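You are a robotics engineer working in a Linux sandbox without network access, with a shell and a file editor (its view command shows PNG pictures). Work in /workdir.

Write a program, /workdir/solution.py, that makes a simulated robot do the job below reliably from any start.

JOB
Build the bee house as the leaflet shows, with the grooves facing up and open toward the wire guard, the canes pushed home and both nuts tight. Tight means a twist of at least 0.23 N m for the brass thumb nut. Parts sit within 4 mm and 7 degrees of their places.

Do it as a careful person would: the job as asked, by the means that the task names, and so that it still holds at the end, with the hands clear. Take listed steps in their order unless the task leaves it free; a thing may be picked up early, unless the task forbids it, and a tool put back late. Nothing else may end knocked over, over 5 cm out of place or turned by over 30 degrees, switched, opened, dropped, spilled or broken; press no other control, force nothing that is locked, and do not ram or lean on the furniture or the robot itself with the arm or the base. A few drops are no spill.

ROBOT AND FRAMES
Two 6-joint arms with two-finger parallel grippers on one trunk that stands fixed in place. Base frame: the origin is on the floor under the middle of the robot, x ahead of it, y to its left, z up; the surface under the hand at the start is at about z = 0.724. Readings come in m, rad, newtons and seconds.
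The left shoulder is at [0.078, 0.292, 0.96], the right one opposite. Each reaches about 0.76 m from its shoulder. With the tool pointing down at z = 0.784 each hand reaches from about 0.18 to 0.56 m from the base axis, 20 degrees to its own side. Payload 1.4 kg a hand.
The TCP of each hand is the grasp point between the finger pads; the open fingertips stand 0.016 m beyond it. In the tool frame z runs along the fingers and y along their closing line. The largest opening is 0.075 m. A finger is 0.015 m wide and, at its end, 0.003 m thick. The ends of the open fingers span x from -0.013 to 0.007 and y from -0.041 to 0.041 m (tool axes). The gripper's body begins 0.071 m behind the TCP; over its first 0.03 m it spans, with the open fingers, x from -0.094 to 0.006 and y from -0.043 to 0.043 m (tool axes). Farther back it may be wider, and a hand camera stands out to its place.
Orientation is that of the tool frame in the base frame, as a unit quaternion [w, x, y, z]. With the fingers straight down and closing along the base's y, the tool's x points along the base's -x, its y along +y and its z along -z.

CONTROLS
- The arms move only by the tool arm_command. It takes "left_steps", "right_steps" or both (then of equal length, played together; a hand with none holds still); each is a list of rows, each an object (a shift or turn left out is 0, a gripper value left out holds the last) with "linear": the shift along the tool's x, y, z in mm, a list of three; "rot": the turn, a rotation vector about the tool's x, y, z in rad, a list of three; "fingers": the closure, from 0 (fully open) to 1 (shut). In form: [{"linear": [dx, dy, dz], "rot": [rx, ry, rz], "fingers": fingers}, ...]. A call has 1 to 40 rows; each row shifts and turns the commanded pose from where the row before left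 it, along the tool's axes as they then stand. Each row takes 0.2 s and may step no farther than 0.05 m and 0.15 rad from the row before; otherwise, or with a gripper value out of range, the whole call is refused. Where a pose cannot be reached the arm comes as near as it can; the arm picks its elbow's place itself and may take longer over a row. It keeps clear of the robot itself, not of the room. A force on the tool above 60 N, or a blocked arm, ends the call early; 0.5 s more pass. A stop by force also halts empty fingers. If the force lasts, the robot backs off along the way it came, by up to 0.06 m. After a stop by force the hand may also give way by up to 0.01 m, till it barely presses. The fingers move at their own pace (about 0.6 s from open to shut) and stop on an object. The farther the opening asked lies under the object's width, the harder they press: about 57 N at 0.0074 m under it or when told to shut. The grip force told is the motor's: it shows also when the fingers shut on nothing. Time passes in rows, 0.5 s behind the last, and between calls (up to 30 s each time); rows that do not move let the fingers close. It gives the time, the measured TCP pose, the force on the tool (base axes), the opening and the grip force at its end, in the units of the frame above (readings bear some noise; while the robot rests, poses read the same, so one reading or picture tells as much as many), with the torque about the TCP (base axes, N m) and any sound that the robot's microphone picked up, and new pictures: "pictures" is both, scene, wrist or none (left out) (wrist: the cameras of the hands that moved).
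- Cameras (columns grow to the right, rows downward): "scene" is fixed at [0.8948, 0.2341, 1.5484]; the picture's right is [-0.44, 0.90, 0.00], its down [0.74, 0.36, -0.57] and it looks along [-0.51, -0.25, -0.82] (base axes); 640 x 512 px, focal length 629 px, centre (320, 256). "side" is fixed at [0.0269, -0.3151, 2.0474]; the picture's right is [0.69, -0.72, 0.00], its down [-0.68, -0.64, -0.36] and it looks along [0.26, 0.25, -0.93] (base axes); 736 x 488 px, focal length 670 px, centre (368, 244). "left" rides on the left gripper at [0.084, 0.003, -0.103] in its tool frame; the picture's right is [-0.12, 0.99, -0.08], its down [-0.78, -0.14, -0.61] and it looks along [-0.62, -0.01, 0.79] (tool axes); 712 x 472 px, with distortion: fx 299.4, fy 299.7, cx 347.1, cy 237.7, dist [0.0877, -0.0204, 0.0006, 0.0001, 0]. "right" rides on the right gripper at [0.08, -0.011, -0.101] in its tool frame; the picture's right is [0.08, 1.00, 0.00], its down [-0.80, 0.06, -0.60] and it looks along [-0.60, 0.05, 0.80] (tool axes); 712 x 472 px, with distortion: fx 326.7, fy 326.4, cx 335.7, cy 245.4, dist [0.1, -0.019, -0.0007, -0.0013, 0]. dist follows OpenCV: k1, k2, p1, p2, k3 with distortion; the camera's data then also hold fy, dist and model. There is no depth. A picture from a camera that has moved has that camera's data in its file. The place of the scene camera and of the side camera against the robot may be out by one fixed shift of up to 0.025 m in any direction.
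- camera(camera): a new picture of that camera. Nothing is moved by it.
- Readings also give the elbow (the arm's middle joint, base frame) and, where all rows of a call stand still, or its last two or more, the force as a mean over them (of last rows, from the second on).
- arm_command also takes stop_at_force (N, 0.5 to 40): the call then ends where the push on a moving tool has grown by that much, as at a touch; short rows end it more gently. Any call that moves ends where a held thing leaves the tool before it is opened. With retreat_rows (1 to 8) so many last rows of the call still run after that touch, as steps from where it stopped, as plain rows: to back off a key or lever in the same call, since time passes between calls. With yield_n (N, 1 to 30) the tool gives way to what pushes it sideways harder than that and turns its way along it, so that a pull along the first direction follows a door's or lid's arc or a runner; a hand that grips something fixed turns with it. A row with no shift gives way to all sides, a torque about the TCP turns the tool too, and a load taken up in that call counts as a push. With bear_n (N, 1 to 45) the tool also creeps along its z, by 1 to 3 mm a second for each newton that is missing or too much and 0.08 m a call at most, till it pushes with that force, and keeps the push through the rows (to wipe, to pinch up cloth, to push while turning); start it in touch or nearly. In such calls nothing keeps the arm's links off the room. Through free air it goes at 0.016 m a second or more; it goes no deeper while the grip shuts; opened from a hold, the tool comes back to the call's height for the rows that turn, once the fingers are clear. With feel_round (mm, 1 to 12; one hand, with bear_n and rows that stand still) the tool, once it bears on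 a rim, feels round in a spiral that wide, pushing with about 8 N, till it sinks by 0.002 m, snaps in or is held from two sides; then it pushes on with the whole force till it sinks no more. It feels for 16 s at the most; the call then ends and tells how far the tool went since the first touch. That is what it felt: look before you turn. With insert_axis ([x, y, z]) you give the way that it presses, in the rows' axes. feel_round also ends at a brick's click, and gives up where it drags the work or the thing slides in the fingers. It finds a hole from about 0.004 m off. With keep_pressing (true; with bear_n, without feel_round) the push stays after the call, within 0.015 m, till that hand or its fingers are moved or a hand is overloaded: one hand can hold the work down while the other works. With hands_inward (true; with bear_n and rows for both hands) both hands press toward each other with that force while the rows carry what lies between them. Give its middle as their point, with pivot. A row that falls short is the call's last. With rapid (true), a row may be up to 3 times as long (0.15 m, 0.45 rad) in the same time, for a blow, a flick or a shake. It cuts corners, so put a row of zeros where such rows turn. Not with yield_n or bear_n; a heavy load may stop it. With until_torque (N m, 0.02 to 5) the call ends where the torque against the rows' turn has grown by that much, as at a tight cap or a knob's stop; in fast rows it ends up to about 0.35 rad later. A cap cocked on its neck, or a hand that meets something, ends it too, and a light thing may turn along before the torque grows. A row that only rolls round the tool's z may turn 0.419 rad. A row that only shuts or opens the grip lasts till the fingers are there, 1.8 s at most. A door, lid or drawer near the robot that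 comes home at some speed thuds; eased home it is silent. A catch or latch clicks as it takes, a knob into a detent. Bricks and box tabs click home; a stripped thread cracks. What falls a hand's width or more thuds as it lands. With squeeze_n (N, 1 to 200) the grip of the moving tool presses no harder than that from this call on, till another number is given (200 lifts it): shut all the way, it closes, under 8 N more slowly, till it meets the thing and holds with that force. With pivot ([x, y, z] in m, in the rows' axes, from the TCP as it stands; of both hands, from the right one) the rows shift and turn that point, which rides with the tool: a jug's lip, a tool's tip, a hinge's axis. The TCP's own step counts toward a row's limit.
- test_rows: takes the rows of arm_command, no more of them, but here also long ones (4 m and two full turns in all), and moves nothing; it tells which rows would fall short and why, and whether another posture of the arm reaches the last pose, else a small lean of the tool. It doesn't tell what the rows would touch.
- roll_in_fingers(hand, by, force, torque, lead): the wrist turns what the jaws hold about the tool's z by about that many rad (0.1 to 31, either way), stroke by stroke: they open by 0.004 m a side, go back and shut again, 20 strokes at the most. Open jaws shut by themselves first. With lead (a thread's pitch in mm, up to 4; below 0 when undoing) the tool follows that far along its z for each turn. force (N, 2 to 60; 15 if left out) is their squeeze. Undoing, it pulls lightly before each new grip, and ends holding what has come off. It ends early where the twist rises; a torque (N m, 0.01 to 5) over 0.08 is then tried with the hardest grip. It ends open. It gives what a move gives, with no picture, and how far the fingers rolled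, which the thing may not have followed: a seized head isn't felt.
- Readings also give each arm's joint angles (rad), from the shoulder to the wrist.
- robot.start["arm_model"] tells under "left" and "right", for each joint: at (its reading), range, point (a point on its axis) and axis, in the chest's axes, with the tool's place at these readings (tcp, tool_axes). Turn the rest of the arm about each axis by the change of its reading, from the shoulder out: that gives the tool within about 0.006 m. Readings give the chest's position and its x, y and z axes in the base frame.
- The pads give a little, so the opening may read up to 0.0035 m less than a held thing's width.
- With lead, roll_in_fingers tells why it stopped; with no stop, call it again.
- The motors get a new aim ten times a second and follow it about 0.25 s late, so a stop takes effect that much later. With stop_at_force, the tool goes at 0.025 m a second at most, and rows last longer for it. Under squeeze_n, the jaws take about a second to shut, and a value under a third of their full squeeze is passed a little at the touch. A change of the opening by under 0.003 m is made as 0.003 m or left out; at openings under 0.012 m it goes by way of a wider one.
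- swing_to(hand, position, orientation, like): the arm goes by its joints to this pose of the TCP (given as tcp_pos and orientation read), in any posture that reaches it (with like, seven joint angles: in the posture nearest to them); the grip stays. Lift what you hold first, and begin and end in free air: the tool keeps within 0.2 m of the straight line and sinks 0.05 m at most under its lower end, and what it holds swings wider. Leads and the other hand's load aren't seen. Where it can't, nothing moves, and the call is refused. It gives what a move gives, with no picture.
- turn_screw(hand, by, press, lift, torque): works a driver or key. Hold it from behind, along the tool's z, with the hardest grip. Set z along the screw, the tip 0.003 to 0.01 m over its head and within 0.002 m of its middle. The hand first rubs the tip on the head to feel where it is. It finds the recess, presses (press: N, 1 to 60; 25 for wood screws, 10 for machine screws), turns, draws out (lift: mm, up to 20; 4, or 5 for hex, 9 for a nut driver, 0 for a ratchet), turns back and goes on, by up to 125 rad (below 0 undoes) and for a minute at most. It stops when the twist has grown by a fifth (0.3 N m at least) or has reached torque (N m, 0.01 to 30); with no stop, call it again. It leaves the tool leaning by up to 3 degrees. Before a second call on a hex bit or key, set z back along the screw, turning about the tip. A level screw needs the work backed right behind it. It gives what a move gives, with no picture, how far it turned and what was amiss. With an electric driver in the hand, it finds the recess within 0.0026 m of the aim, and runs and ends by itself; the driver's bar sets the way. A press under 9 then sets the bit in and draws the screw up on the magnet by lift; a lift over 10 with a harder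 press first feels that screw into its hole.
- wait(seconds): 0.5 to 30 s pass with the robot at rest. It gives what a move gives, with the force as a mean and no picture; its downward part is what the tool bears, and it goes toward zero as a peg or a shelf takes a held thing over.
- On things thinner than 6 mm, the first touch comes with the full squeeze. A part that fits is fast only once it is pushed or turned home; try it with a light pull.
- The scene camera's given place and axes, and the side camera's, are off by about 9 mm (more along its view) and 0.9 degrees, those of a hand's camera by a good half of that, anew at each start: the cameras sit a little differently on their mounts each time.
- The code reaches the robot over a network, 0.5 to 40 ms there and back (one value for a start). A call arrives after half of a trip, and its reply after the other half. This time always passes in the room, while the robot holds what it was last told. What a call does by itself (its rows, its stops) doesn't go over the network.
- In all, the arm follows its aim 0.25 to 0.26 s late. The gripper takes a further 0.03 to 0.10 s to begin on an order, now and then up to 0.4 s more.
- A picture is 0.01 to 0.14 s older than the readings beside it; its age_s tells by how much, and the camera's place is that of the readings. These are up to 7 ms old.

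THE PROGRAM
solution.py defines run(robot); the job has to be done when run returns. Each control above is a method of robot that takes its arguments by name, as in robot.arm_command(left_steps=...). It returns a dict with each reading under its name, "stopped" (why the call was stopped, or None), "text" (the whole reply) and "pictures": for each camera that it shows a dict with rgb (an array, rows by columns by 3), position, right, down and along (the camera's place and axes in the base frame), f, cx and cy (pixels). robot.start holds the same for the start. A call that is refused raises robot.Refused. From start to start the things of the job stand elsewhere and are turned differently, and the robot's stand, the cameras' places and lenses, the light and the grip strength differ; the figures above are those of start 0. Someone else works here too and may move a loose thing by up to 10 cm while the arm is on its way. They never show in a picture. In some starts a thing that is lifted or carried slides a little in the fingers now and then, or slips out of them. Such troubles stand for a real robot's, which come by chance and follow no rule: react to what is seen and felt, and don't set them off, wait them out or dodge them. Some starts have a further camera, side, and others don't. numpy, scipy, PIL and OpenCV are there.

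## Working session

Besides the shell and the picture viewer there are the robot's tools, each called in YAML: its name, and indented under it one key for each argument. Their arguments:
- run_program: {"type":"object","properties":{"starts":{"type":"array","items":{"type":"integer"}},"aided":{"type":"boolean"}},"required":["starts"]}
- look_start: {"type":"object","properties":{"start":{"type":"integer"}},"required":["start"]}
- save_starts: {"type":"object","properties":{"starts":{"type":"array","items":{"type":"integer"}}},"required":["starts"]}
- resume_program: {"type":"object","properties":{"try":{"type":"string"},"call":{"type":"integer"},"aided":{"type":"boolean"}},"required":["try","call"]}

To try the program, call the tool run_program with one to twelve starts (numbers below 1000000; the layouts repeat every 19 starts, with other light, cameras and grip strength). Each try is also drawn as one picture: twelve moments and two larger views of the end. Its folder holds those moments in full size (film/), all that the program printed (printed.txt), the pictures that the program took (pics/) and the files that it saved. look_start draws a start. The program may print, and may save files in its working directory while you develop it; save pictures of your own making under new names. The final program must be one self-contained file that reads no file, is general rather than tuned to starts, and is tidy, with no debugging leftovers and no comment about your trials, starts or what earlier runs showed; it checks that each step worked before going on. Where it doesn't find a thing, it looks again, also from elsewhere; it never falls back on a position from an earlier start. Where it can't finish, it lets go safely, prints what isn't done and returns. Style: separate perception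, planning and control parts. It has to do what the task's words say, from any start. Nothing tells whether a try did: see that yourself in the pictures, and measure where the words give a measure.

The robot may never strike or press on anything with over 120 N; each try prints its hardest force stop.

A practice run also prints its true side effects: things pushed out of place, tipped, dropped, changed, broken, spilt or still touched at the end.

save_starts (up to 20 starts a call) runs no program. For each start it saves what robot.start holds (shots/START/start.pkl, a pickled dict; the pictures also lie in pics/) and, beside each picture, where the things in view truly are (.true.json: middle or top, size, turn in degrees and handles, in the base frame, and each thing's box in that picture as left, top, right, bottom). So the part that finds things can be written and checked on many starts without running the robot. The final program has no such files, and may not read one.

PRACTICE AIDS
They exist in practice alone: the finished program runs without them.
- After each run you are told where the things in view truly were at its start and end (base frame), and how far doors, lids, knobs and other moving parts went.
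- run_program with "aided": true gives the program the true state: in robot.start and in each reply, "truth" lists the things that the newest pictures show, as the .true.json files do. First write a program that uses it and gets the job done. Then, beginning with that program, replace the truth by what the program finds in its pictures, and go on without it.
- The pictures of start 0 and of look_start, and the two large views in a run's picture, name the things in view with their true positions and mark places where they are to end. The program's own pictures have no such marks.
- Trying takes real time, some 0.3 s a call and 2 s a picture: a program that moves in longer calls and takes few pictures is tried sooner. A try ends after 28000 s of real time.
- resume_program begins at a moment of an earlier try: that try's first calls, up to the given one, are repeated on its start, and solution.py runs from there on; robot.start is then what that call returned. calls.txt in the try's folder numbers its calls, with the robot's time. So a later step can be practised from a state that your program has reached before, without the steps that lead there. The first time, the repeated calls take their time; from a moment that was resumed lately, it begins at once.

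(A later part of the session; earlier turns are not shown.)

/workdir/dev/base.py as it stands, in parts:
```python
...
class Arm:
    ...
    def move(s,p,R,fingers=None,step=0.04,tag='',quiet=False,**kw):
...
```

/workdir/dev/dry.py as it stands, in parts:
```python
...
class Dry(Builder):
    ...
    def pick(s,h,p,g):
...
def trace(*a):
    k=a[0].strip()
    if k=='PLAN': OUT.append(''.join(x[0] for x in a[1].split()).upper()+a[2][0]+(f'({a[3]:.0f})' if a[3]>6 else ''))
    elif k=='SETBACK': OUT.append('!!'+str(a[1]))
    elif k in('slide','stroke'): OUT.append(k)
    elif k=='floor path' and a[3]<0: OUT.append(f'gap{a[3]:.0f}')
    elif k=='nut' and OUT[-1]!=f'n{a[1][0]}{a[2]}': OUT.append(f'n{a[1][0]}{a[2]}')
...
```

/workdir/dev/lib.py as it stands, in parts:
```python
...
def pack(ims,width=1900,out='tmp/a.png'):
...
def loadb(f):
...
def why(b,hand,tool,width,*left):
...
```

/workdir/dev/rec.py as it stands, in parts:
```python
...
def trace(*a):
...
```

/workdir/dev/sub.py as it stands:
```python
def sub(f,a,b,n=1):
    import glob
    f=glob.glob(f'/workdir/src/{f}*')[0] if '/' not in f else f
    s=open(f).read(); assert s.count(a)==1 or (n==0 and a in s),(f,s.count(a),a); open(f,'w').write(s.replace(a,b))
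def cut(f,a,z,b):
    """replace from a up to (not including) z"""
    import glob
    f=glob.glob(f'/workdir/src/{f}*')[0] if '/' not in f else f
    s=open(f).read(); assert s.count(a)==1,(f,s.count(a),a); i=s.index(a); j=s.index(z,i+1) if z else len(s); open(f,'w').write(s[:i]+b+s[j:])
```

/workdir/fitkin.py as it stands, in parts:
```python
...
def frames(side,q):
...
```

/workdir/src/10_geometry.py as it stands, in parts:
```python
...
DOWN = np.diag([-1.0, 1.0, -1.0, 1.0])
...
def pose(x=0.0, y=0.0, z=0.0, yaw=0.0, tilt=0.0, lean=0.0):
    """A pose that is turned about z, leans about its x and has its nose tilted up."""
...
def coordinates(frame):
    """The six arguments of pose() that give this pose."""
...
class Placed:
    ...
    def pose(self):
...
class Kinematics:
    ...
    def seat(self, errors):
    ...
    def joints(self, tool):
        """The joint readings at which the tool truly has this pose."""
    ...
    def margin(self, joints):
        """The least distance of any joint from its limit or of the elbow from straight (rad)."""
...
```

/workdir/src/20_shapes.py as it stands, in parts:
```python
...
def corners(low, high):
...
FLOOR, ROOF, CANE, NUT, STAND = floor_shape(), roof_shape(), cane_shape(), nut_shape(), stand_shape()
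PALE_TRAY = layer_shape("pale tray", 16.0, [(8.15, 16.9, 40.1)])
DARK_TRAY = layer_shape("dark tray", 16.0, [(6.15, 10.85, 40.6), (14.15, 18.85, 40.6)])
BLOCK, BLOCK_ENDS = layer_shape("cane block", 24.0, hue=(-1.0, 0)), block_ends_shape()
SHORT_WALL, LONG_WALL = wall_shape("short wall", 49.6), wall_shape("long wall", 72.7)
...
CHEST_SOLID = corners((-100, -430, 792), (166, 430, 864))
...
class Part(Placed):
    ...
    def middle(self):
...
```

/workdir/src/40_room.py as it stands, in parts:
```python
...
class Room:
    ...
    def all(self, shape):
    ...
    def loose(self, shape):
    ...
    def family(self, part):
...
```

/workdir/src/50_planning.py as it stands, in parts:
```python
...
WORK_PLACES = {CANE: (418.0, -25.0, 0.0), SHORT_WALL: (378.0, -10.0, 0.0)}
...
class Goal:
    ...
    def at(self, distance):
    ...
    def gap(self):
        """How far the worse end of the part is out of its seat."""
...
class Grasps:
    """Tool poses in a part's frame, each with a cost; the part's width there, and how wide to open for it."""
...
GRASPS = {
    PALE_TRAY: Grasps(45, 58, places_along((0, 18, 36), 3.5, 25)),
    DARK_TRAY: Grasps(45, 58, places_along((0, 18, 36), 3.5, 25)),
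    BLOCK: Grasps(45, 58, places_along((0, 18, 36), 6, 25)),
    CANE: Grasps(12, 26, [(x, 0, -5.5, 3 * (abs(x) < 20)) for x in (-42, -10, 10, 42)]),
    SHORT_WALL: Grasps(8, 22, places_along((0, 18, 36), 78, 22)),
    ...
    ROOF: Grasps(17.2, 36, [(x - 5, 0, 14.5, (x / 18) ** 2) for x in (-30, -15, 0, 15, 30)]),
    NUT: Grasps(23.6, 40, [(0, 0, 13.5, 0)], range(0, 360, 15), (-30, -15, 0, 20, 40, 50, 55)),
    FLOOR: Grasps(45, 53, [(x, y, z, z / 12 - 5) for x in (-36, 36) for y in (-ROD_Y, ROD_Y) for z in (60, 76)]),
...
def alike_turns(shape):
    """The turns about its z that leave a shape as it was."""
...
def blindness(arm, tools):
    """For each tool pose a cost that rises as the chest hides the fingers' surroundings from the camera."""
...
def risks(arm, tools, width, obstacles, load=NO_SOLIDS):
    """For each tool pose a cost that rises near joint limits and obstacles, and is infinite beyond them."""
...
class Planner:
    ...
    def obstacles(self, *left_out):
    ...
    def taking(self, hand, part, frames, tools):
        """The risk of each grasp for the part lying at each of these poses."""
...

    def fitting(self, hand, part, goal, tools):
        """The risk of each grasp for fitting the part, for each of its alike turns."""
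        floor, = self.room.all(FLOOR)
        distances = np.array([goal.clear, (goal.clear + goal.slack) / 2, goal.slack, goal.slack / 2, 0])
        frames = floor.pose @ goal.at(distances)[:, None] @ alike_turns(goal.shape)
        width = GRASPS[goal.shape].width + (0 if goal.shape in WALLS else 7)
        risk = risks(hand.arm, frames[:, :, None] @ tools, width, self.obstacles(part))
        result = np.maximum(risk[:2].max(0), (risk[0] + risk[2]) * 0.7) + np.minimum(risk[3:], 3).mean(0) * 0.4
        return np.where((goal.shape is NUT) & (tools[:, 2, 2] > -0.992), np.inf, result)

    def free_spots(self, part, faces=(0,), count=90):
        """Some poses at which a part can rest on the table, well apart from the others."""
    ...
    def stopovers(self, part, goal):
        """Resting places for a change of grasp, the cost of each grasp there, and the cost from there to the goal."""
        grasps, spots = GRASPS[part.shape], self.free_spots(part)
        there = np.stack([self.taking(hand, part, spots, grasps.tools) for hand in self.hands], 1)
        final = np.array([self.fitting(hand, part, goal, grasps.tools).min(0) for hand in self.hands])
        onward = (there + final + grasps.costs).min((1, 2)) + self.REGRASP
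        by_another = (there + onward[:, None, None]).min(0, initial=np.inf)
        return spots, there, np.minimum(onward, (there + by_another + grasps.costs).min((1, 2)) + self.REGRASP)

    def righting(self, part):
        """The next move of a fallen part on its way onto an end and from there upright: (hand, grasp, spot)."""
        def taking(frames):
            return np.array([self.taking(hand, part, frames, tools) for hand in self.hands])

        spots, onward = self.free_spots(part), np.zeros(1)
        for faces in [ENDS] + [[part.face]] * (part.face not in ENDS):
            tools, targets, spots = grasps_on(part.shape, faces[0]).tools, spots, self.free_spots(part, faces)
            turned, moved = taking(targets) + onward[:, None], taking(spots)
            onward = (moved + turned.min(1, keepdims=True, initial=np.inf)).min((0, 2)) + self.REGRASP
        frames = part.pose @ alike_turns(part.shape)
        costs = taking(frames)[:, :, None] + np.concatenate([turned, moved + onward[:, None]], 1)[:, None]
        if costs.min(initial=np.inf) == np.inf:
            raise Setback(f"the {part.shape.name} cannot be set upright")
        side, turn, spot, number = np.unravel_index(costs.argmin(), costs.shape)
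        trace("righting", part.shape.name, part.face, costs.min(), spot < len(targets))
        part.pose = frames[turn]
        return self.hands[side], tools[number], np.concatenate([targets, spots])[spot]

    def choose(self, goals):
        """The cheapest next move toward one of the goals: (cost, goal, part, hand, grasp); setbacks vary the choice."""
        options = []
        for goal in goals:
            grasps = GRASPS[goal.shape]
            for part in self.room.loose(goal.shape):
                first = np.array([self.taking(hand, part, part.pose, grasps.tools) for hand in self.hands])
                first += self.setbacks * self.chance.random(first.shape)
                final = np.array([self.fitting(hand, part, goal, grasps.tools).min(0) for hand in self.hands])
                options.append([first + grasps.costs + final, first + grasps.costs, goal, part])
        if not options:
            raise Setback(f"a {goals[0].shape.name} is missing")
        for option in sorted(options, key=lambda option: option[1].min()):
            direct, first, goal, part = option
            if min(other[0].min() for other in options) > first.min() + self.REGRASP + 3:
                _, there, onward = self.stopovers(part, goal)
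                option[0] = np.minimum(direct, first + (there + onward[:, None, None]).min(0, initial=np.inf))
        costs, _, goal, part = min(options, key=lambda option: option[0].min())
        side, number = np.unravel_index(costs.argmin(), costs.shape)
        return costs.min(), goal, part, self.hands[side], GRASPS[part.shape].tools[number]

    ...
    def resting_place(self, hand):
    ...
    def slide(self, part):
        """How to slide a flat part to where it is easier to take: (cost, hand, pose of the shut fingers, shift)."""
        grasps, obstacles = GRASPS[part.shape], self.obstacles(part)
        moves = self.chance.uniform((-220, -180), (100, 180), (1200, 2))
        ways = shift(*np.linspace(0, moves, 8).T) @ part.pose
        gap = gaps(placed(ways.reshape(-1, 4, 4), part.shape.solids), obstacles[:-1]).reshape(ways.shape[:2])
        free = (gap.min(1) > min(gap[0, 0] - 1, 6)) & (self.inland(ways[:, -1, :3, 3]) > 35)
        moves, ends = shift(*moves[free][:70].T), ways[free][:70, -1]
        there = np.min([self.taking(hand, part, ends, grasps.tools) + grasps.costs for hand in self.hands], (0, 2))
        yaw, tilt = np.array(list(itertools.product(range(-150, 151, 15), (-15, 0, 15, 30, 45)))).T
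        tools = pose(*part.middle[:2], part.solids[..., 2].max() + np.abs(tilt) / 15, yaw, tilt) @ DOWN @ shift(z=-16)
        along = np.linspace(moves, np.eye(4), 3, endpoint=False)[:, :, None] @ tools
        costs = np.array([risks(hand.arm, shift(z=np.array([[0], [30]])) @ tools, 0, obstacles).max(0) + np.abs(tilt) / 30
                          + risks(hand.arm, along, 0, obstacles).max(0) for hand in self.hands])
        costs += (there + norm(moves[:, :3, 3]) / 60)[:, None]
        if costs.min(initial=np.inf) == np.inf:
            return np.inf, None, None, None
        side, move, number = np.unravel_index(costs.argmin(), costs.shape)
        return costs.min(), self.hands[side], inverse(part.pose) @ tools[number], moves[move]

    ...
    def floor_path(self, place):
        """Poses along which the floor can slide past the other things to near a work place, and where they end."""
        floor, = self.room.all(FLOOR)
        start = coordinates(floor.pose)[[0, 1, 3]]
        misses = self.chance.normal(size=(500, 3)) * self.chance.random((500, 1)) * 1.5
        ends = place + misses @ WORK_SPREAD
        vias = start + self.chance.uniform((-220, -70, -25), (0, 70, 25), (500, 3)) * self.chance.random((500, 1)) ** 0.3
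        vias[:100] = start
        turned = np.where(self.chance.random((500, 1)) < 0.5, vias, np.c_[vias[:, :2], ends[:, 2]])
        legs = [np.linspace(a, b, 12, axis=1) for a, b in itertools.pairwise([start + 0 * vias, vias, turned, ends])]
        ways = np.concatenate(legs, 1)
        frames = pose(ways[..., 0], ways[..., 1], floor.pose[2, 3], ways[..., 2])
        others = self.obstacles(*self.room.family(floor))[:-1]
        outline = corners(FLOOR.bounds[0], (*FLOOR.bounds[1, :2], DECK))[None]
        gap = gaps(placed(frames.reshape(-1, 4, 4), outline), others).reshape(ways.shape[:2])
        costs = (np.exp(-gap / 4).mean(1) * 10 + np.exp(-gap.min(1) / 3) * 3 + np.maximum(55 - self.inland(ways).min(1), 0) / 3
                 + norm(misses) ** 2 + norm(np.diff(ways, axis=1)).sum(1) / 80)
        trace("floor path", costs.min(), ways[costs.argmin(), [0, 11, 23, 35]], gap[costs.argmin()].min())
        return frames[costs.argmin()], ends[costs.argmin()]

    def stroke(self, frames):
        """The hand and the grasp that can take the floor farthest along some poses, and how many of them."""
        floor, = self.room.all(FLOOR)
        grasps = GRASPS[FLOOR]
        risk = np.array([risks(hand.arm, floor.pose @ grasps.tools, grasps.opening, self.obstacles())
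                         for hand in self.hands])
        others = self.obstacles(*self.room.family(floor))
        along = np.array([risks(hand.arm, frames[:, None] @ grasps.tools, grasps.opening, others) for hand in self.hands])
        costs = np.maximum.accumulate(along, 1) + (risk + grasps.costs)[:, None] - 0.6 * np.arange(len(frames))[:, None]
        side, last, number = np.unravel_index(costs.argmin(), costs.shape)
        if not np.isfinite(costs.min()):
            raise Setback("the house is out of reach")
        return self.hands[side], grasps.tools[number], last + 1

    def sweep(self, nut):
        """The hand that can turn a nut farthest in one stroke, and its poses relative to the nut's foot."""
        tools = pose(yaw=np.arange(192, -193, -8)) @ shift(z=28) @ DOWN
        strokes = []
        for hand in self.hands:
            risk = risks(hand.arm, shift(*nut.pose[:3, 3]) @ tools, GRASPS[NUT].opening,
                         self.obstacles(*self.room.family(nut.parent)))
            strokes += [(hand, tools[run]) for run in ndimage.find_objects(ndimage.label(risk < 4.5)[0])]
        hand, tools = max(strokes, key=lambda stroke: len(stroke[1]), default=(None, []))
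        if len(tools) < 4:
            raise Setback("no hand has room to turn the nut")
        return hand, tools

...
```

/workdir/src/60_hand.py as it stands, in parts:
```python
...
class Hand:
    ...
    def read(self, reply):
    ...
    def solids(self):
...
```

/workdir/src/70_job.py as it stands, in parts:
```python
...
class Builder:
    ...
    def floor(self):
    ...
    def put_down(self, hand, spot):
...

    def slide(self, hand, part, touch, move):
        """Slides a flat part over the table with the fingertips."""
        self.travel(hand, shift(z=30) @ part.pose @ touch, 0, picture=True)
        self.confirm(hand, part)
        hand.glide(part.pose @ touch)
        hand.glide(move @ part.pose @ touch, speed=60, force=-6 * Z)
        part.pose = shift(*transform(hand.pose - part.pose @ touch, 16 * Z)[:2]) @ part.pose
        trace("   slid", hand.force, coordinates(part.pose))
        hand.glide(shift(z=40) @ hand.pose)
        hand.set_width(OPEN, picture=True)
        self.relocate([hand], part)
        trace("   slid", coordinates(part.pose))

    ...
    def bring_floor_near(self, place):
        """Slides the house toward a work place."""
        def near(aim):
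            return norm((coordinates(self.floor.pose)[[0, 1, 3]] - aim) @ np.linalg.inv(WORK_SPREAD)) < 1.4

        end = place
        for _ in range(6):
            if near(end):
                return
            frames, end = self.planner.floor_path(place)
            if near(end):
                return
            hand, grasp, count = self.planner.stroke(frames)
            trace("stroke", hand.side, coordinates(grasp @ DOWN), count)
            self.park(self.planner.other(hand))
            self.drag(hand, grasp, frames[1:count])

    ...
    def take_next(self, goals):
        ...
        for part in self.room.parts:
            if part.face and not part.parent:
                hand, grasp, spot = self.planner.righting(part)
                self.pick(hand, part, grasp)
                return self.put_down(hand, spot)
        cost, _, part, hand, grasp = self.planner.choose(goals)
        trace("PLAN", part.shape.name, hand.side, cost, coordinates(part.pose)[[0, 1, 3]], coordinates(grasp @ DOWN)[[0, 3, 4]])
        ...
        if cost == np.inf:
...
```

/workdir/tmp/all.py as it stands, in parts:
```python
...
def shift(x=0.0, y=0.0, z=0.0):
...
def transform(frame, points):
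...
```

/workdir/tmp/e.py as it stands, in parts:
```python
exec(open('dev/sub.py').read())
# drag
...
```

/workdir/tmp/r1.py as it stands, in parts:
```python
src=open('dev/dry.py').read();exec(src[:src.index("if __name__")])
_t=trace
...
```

```bash
cd /workdir && cat > tmp/n1.py <<'EOF'
exec(open('dev/lib.py').read())
b=loadb('tmp/f5.pkl');P=b.planner;G=GRASPS[NUT];goal=b.steps[-1][0];print(goal.seat[:3,3],coordinates(b.floor.pose),b.room.table)
for p in b.room.loose(NUT):
    print(p.middle)
    for h in b.hands:
        r=P.taking(h,p,p.pose,G.tools);o=np.argsort(r)[:6];print(h.side,[(round(r[i],1),coordinates(p.pose@G.tools[i]@DOWN)[3:5].round().tolist()) for i in o])
        f=P.fitting(h,p,goal,G.tools).min(0);print(' fit',f.min())
    s,t,o=P.stopovers(p,goal);print(len(s),t.min(),o.min())
    for h in b.hands:
      for d in (goal.clear,0):
        T=b.floor.pose@goal.at(d)@G.tools[G.tilts==0];r=risks(h.arm,T,30,P.obstacles(p));i=h.arm.margin(h.arm.joints(T)).argmax();print(h.side,d,r.min(),why(b,h,T[i],30))
EOF
./py tmp/n1.py; sed -n 127,219p src/10_geometry.py
```

```text
[ 25.  -34.5 120. ] [374.9  -16.31 717.7    1.49   0.     0.  ] 717.5971805248246
[182.87  57.86 730.84]
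left [(np.float64(inf), [0.0, -30.0]), (np.float64(inf), [0.0, -15.0]), (np.float64(inf), [0.0, -0.0]), (np.float64(inf), [0.0, 20.0]), (np.float64(inf), [0.0, 40.0]), (np.float64(inf), [0.0, 50.0])]
 fit 0.9430551968519141
right [(np.float64(inf), [0.0, -30.0]), (np.float64(inf), [0.0, -15.0]), (np.float64(inf), [0.0, -0.0]), (np.float64(inf), [0.0, 20.0]), (np.float64(inf), [0.0, 40.0]), (np.float64(inf), [0.0, 50.0])]
 fit 0.2810502417806746
90 0.009383904369474286 7.314102928558365
left 22.0 0.6397420809435613 gap 16.0 own 0 vs [371. -16. 731.] margin 0.23 q [0.73 0.88 0.93 1.31 1.57 1.77]
left 0 0.445594446456472 gap 10.9 own 0 vs [369. -16. 839.] margin 0.28 q [0.73 0.88 1.01 1.23 1.57 1.77]
right 22.0 0.1955198499104814 gap -60.5 own 9 vs [ 375.   -6. 1029.] margin 0.35 q [0.5  0.64 1.36 1.19 1.5  1.48]
right 0 0.12818546678856285 gap -38.5 own 9 vs [ 375.   -6. 1029.] margin 0.42 q [0.5  0.66 1.42 1.11 1.5  1.48]
class Kinematics:
    """One arm: what its joint readings mean, and where its tool truly is for them."""

    LOW = np.array([-2.583, -1.535, 0.035, -1.535, 0.035, -2.059])
    HIGH = np.array([3.019, 2.059, 3.054, 1.535, 3.106, 2.059])
    UPPER_ARM, FOREARM, WRIST, HAND = 264.0, (245.0, 60.0), 74.0, (166.3, -44.0)
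    TOOL_AXES = spin(1, np.pi / 2)
    # The errors, six of each: joint offsets, joint sag per N m, twist of the shoulder, twist of the camera.
    USUAL = np.r_[0, 0.003, -0.007, 0, 0, 0, 0, 0.0007, 0.0013, 0.013, 0.023, 0, 0, 0, 0, 0, -0.013, 0, np.zeros(6)]
    SPREAD = np.r_[0.02, 0.012, 0.012, 0.05, 0.04, 0.05, 1e-6, 0.0005, 0.0005, 0.003, 0.005, 1e-6,
                   4, 4, 4, 0.007, 0.008, 1e-6, 4, 4, 4, 0.006, 0.006, 0.006]

    def __init__(self, side):
        self.sign = 1 if side == "right" else -1
        self.base = np.array([60.0, -300.0 * self.sign, 960.0])
        self.errors = self.USUAL.copy()
        self.bracket = np.eye(4)

    def links(self, joints):
        """The frames of the six joints and of the tool."""
        q, sign = np.moveaxis(joints, -1, 0), self.sign
        steps = [shift(*self.base) @ spin(2, sign * q[0]),
                 shift(20) @ spin(1, q[1]),
                 shift(z=self.UPPER_ARM) @ spin(1, q[2] - np.pi / 2),
                 shift(self.FOREARM[0], 0, self.FOREARM[1]) @ spin(1, q[3]),
                 shift(self.WRIST) @ spin(2, sign * (np.pi / 2 - q[4])),
                 spin(0, sign * q[5]),
                 shift(self.HAND[0], 0, self.HAND[1]) @ self.TOOL_AXES]
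        return list(itertools.accumulate(steps, np.matmul))

    def nominal_tool(self, joints):
        return self.links(joints)[-1]

    def nominal_joints(self, tool):
        """Joint angles for a tool pose, with the elbow up; the arm is stretched where it is too far."""
        wrist = transform(tool, [self.HAND[1], 0, -self.HAND[0]]) - self.base
        azimuth = np.arctan2(wrist[..., 1], wrist[..., 0])
        local = spin(2, -azimuth) @ tool
        sweep = np.arcsin(np.clip(local[..., 1, 2], -1, 1))
        pitch = np.arctan2(-local[..., 2, 2], local[..., 0, 2])
        reach = norm(wrist[..., :2]) - 20 - self.WRIST * np.cos(pitch)
        height = wrist[..., 2] + self.WRIST * np.sin(pitch)
        upper, fore = self.UPPER_ARM, np.hypot(*self.FOREARM)
        bend = np.arccos(np.clip((reach ** 2 + height ** 2 - upper ** 2 - fore ** 2) / (2 * upper * fore), -1, 0.999))
        shoulder = np.arctan2(reach, height) - np.arctan2(fore * np.sin(bend), upper + fore * np.cos(bend))
        elbow = bend + np.arctan2(self.FOREARM[1], self.FOREARM[0])
        rest = spin(2, -sweep) @ spin(1, -pitch) @ local @ self.TOOL_AXES.T
        roll = np.arctan2(rest[..., 2, 1], rest[..., 1, 1])
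        return np.stack([self.sign * azimuth, shoulder, elbow, pitch - shoulder - elbow + np.pi / 2,
                         np.pi / 2 - self.sign * sweep, self.sign * roll], -1)

    def gravity(self, joints):
        """The torque of the arm's weight at each joint (N m)."""
        links = self.links(joints)
        masses = [(1, 1.47, (0, 0, 132)), (2, 0.98, (122, 0, 30)), (3, 0.47, (37, 0, 0)), (5, 1.0, (50, 0, -3))]
        axes = [(2, self.sign), (1, 1), (1, 1), (1, 1), (2, -self.sign), (0, self.sign)]
        torques = []
        for joint, (axis, sign) in enumerate(axes):
            lever = sum(mass * (transform(links[link], centre) - links[joint][..., :3, 3])
                        for link, mass, centre in masses if link >= joint)
            torques.append(sign * dot(links[joint][..., :3, axis], np.cross(lever, -0.00981 * Z)))
        return np.stack(torques, -1)

    def torques(self, joints, force):
        """The torque at each joint (N m) that makes the fingertips push with a force."""
        nudged = joints[..., None, :] + np.r_[np.zeros((1, 6)), 1e-3 * np.eye(6)]
        tips = transform(self.nominal_tool(nudged), 12 * Z)
        return (tips[..., 1:, :] - tips[..., :1, :]) @ force

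    def joint_error(self, joints, errors):
        return errors[..., :6] + errors[..., 6:12] * self.gravity(joints)

    def seat(self, errors):
        return shift(*self.base) @ twist(errors[..., 12:18]) @ shift(*-self.base)

    def tool(self, joints, errors=None):
        errors = self.errors if errors is None else errors
        return self.seat(errors) @ self.nominal_tool(joints + self.joint_error(joints, errors))

    def mount(self, errors=None):
        """The camera's pose in the tool frame."""
        errors = self.errors if errors is None else errors
        return rigid(np.eye(3), errors[..., 18:21]) @ self.bracket @ twist(errors[..., 18:] * [0, 0, 0, 1, 1, 1])

    def joints(self, tool):
        """The joint readings at which the tool truly has this pose."""
        true = self.nominal_joints(inverse(self.seat(self.errors)) @ tool)
        return true - self.joint_error(true - self.errors[:6], self.errors)

    def margin(self, joints):
        """The least distance of any joint from its limit or of the elbow from straight (rad)."""
        room = np.minimum(joints - self.LOW, self.HIGH - joints).min(-1)
        return np.minimum(room, 0.5 * (joints[..., 2] - 0.45))
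```

```bash
cd /workdir && cat > tmp/n1.py <<'EOF'
exec(open('dev/lib.py').read())
b=loadb('tmp/f5.pkl');P=b.planner
p=b.room.loose(NUT)[0]
yaw,tilt,lean=np.array(list(itertools.product(range(-150,151,10),range(-60,41,5),(-15,0,15)))).T
T=shift(*p.pose[:3,3]+21*Z)@pose(yaw=yaw,tilt=tilt,lean=lean)@DOWN@shift(z=-9)
for h in b.hands:
  for name,ob in (('all',P.obstacles(p)),('nohouse',P.obstacles(p,*b.room.family(b.floor)))):
    for up in (0,40):
      r=np.maximum(risks(h.arm,T,40,ob),risks(h.arm,shift(z=up)@T,40,ob))+np.where(lean,100,0);o=np.argsort(r)[:5];print(h.side,name,up,[f'{r[i]:.0f}:{yaw[i]},{tilt[i]}' for i in o])
for s in range(19):
    b=loadb(f'tmp/b{s}.pkl');print(s,[p.middle[:2].round().tolist() for p in b.room.all(NUT)],end='; ')
EOF
./py tmp/n1.py
```

```text
left all 0 ['0:40,-40', '0:40,-35', '0:40,-45', '0:50,-45', '1:50,-40']
left all 40 ['4:40,-45', '6:40,-40', '9:40,-35', '14:40,-30', '19:50,-45']
left nohouse 0 ['0:30,-35', '0:20,-35', '0:30,-40', '0:20,-40', '0:10,-35']
left nohouse 40 ['0:0,-30', '0:0,-35', '0:10,-35', '0:10,-40', '0:0,-40']
right all 0 ['5:30,-30', '6:40,-25', '9:30,-25', '45:40,-20', '52:30,-20']
right all 40 ['9:30,-25', '24:40,-25', '52:30,-20', '116:40,-25', '118:40,-30']
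right nohouse 0 ['0:-30,-40', '0:-40,-40', '0:-20,-40', '0:-10,-40', '0:-30,-35']
right nohouse 40 ['0:-20,-40', '0:-10,-40', '0:-20,-35', '0:-10,-35', '1:-20,-45']
0 [[419.0, 314.0], [334.0, 308.0]]; 1 [[442.0, 447.0], [491.0, 344.0]]; 2 [[379.0, 394.0], [309.0, 437.0]]; 3 [[360.0, 364.0], [214.0, 254.0]]; 4 [[412.0, 169.0], [759.0, 228.0]]; 5 [[183.0, 58.0], [194.0, 444.0]]; 6 [[218.0, 378.0], [448.0, 492.0]]; 7 [[304.0, 404.0], [176.0, 431.0]]; 8 [[431.0, 184.0], [370.0, 286.0]]; 9 [[278.0, 275.0], [628.0, 143.0]]; 10 [[238.0, 321.0], [172.0, 331.0]]; 11 [[219.0, 304.0], [362.0, 285.0]]; 12 [[337.0, 323.0], [492.0, 427.0]]; 13 [[347.0, 316.0], [399.0, 411.0]]; 14 [[230.0, 373.0], [300.0, 414.0]]; 15 [[387.0, 309.0], [383.0, 235.0]]; 16 [[308.0, 331.0], [493.0, 363.0]]; 17 [[596.0, 247.0], [391.0, 381.0]]; 18 [[224.0, 387.0], [417.0, 422.0]]; 
```

```bash
cd /workdir && cat > tmp/n1.py <<'EOF'
exec(open('dev/lib.py').read())
for s,k in ((10,1),(7,1),(5,1),(4,1),(3,1),(11,0)):
  b=loadb(f'tmp/b{s}.pkl');P=b.planner
  p=b.room.all(NUT)[k]
  G=Grasps(23.6,40,[(0,0,13.5,0)],range(0,360,10),range(-60,60,5));h=b.hands[0]
  r=P.taking(h,p,p.pose,G.tools);o=np.argsort(r)[:7];C=coordinates(p.pose@G.tools@DOWN)
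  print(s,p.middle.round(),[f'{r[i]:.0f}:{C[i,3]:.0f},{C[i,4]:.0f}' for i in o]);T=p.pose@G.tools[o[0]];print('   ',why(b,h,T,40,p),blindness(h.arm,T),'\n   ',why(b,h,shift(z=40)@T,40,p))
EOF
./py tmp/n1.py
```

```text
10 [172. 331. 735.] ['7:0,-35', '7:0,-40', '7:0,-45', '9:0,-50', '16:-10,-40', '18:-10,-35', '18:10,-35']
    gap 1.3 own 5 vs [238. 321. 742.] margin 0.80 q [-0.13  0.74  2.26  0.73  1.64 -0.04] 0.0 
    gap 2.8 own 0 vs [ 33.   0. 828.] margin 0.66 q [-0.13  0.59  2.27  0.87  1.64 -0.04]
7 [176. 431. 736.] ['0:30,-35', '0:40,-35', '0:30,-40', '0:40,-40', '0:20,-35', '0:50,-35', '0:30,-45']
    gap 16.0 own 0 vs [447.  12. 735.] margin 0.67 q [-0.68  0.81  2.01  0.87  1.7  -0.09] 0.0 
    gap 15.2 own 4 vs [ 33.   0. 828.] margin 0.55 q [-0.68  0.69  2.01  0.99  1.7  -0.09]
5 [194. 444. 732.] ['0:-20,-30', '0:0,-25', '0:-10,-30', '0:10,-25', '0:-10,-25', '0:20,-25', '0:0,-30']
    gap 15.7 own 5 vs [228. 347. 726.] margin 0.80 q [-0.37  0.68  2.25  0.61  1.94 -0.68] 0.0 
    gap 16.0 own 0 vs [433. -10. 731.] margin 0.78 q [-0.37  0.54  2.25  0.75  1.94 -0.68]
4 [759. 228. 738.] ['3:-20,55', '10:-10,55', 'inf:-10,20', 'inf:-10,25', 'inf:-10,30', 'inf:-10,35', 'inf:-10,40']
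    gap 8.7 own 11 vs [650.   0. 660.] margin 0.08 q [ 0.05  1.46  0.61  0.17  1.34 -0.16] 0.0 
    gap 16.0 own 0 vs [ 529. -155.  738.] margin 0.09 q [ 0.05  1.37  0.63  0.24  1.34 -0.16]
3 [214. 254. 743.] ['0:20,-25', '0:-20,-20', '0:-10,-20', '0:-30,-20', '0:-50,-25', '0:-60,-25', '0:-0,-20']
    gap 16.0 own 0 vs [461. -41. 742.] margin 0.77 q [0.05 0.59 2.29 0.62 1.39 0.34] 0.0 
    gap 16.0 own 0 vs [461. -41. 742.] margin 0.76 q [0.05 0.45 2.27 0.78 1.39 0.34]
11 [219. 304. 736.] ['0:-30,-25', '0:-50,-30', '0:40,-25', '0:30,-25', '0:50,-30', '0:-40,-25', '0:-20,-25']
    gap 16.0 own 0 vs [ 428. -111.  735.] margin 0.78 q [ 0.2   0.63  2.27  0.63  1.7  -0.23] 0.0 
    gap 16.0 own 0 vs [ 428. -111.  735.] margin 0.76 q [ 0.2   0.48  2.27  0.78  1.7  -0.23]
```

```bash
cd /workdir && cat > tmp/ed.py <<'EOF'
exec(open('dev/sub.py').read())
sub('50','range(0, 360, 15), (-30, -15, 0, 20, 40, 50, 55))','range(0, 360, 10), (-42, -35, -25, -12, 0, 20, 40, 50, 56))')
sub('50','''        trace("floor path", costs.min(), ways[costs.argmin(), [0, 11, 23, 35]], gap[costs.argmin()].min())
        return frames[costs.argmin()], ends[costs.argmin()]
''','''        best = min(np.argsort(costs)[:60:3], key=lambda number: costs[number] + self.hindrance(floor, frames[number, -1]))
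        trace("floor path", costs[best], ways[best, [0, 11, 23, 35]], gap[best].min())
        return frames[best], ends[best]

    def hindrance(self, floor, frame):
        """How hard the last parts would be to take if the floor stood at this pose."""
        actual, floor.local = floor.local, frame
        risk = [min(self.taking(hand, part, part.pose, GRASPS[part.shape].tools).min() for hand in self.hands)
                for part in self.room.loose(ROOF) + self.room.loose(NUT)]
        floor.local = actual
        return np.minimum(risk, 8).sum()
''')
EOF
python3 tmp/ed.py; ./dry 5 10 24 7 | cut -c1-420
```

```text
5 OK 343 155s PTr DTr PTr DTr DTl(10) DTl PTl(9) PTl CBr CBl(9) CBl gap-0 stroke @428,-13,5 Clx4 gap-0 stroke @375,-10,2 SWrx3 WGr LWr Rl(7) Rl Nl Nr(16) !!no free way for the right hand Nr(16) !!no free way for the right hand Nr(17) !!no free way for the righ
7 OK 348 80s DTr PTl DTr PTl(9) PTl DTl(9) DTr PTl(9) PTl CBr CBr(8) CBl stroke @410,1,3 Clx4 stroke @392,11,5 SWrx3 WGr LWr(6) Rl(7) Rl Nl Nl(10) Nl nl31 nr30 nl31
10 OK 353 92s DTr PTr DTl(9) DTl PTr(13) PTr DTl(9) DTr PTl(15) PTl CBr CBl(8) CBr stroke @416,-36,-3 Clx4 stroke @393,-40,-3 SWrx3 WGr LWr Rl(10) Nl Nl(14) Nr nr31
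24 OK 344 93s PTr DTr PTr DTr DTl(10) DTl PTl(9) PTl CBr CBl(9) CBl gap-2 stroke @421,-18,12 Clx4 gap-12 stroke @373,-12,-2 SWrx3 WGr LWr Rl(7) Rl Nl Nl(20) Nr nr31 nl30 nr31
```

```bash
cd /workdir && cat > tmp/n2.py <<'EOF'
exec(open('dev/lib.py').read())
ims=[]
for s in range(19):
    b=loadb(f'tmp/b{s}.pkl');im=np.full((240,370,3),255,np.uint8);to=lambda p:np.stack([(560-p[...,1])/3,(820-p[...,0])/3],-1)
    def dr(S,c,f=False):
        h=cv2.convexHull((to(S)*8).astype(np.int32).reshape(-1,1,2));cv2.polylines(im,[h],True,c,1,cv2.LINE_AA,3)
    for p in b.room.parts:
        if p.shape not in(PALE_TRAY,DARK_TRAY,BLOCK): dr(p.solids[0],{FLOOR:(0,140,0),ROOF:(0,0,255),NUT:(255,0,255)}.get(p.shape,(0,0,0)))
    for c in b.room.clutter: dr(c,(170,170,170))
    dr(transform(pose(378,-10),FLOOR.solids[0]),(255,128,0));dr(CHEST_SOLID,(100,100,100));cv2.putText(im,str(s),(5,20),0,.7,(0,0,0),2);ims.append(im)
pack(ims,1900)
EOF
./py tmp/n2.py
```

```text
(no output)
```

View /workdir/tmp/a.png

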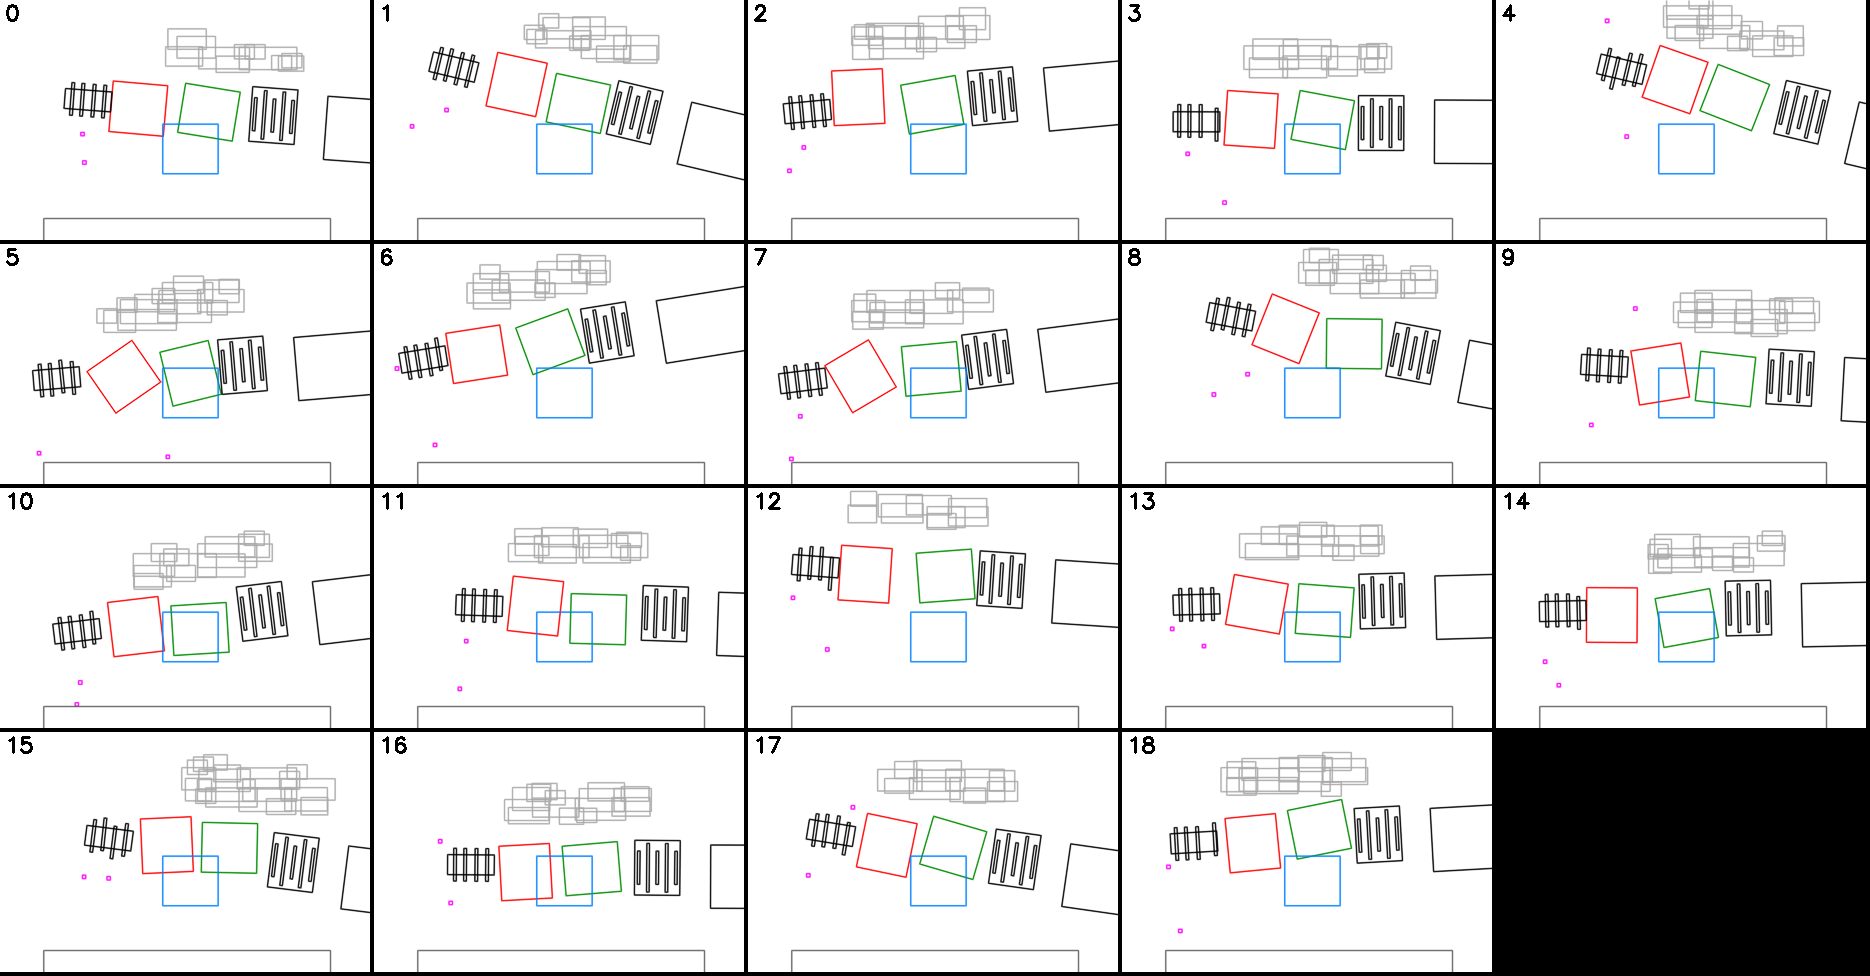

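```bash
cd /workdir && cat > tmp/ed.py <<'EOF'
exec(open('dev/sub.py').read())
cut('50','        best = min(np.argsort(costs)[:60:3]','    def stroke(','''        trace("floor path", costs.min(), ways[costs.argmin(), [0, 11, 23, 35]], gap[costs.argmin()].min())
        return frames[costs.argmin()], ends[costs.argmin()]

    def clearing(self, part):
        """A move (hand, grasp, spot) for a part that the house would hem in at its work place; None if none helps."""
        grasps, clutter = GRASPS[part.shape], self.room.clutter
        now = self.takings(part, part.pose, grasps.tools)
        house = transform(shift(*WORK_PLACES[SHORT_WALL][:2], self.room.table), corners((-95, -125, 0), (125, 125, 140)))
        self.room.clutter = np.concatenate([clutter, [house]])
        spots = np.r_[[part.pose], self.free_spots(part)]
        costs = now[:, None] + self.takings(part, spots, grasps.tools) + self.REGRASP * (np.arange(len(spots)) > 0)[:, None]
        self.room.clutter = clutter
        side, spot, number = np.unravel_index(costs.argmin(), costs.shape)
        trace("clearing", spot, costs.min())
        return (self.hands[side], grasps.tools[number], spots[spot]) if spot else None

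''')
sub('50','''        def taking(frames):
            return np.array([self.taking(hand, part, frames, tools) for hand in self.hands])

''','')
sub('50','turned, moved = taking(targets) + onward[:, None], taking(spots)','turned, moved = self.takings(part, targets, tools) + onward[:, None], self.takings(part, spots, tools)')
sub('50','''        frames = part.pose @ alike_turns(part.shape)
        costs = taking(frames)[:, :, None] + np.concatenate([turned, moved + onward[:, None]], 1)[:, None]
''','''        frames, there = part.pose @ alike_turns(part.shape), np.concatenate([turned, moved + onward[:, None]], 1)
        costs = self.takings(part, frames, tools)[:, :, None] + there[:, None]
''')
sub('50','''    def fitting(self, hand, part, goal, tools):''','''    def takings(self, part, frames, tools):
        return np.array([self.taking(hand, part, frames, tools) for hand in self.hands])

    def fitting(self, hand, part, goal, tools):''')
sub('50','np.stack([self.taking(hand, part, spots, grasps.tools) for hand in self.hands], 1)','self.takings(part, spots, grasps.tools).swapaxes(0, 1)')
sub('50','np.array([self.taking(hand, part, part.pose, grasps.tools) for hand in self.hands])','self.takings(part, part.pose, grasps.tools)')
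sub('50','np.min([self.taking(hand, part, ends, grasps.tools) + grasps.costs for hand in self.hands], (0, 2))','(self.takings(part, ends, grasps.tools) + grasps.costs).min((0, 2))')
sub('70','''                hand, grasp, spot = self.planner.righting(part)
                self.pick(hand, part, grasp)
                return self.put_down(hand, spot)
''','''                return self.move(part, *self.planner.righting(part))
''')
sub('70','''    def slide(self, hand, part, touch, move):''','''    def move(self, part, hand, grasp, spot):
        self.pick(hand, part, grasp)
        self.put_down(hand, spot)

    def slide(self, hand, part, touch, move):''')
sub('70','''        """Slides the house toward a work place."""''','''        """Clears a work place and slides the house toward it."""''')
sub('70','''        end = place
        for _ in range(6):''','''        for hand in self.hands:
            if hand.held:
                self.put_down(hand, self.planner.resting_place(hand))
        for nut in self.room.loose(NUT):
            if move := not nut.face and self.planner.clearing(nut):
                self.move(nut, *move)
        end = place
        for _ in range(6):''')
s=open('dev/dry.py').read().replace("    elif k in('slide','stroke')","    elif k=='clearing' and a[1]: OUT.append(f'clear{a[2]:.0f}')\n    elif k in('slide','stroke')");open('dev/dry.py','w').write(s)
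EOF
python3 tmp/ed.py; ./dry 5 24 4 8 | cut -c1-420;  ./mk full
```

```text
4 OK 333 99s PTr DTr PTr DTr PTr DTr(9) DTr CBr CBl(8) CBr strokex2 @412,-109,-8 Clx4 stroke @385,-15,1 SWrx3 WGr LWr Rr Nl Nl(13) Nr nl31 nr30 nl31
5 OK 341 78s PTr DTr PTr DTr DTl(10) DTl PTl(9) PTl CBr CBl(9) CBl clear7 stroke @393,-11,0 Clx4 stroke @383,-10,-2 SWrx3 WGr LWr Rl(7) Rl Nlx2 nl30 nr31 nl30
8 OK 357 89s PTr DTr(9) DTr DTl(8) DTr PTl(9) PTr DTr(9) DTr PTr(9) PTr CBr CBl(8) CBr stroke @413,-68,0 Clx4 stroke @369,-38,-4 SWrx3 WGr LWr Rr(10) Rr Nlx2 nr31
24 OK 342 76s PTr DTr PTr DTr DTl(10) DTl PTl(9) PTl CBr CBl(9) CBl clear7 gap-1 stroke @426,-12,2 Clx4 gap-3 stroke @373,-4,1 SWrx3 WGr LWr Rl(7) Rl Nlx2 nl30 nr30 nl30
2368 solution.py
```

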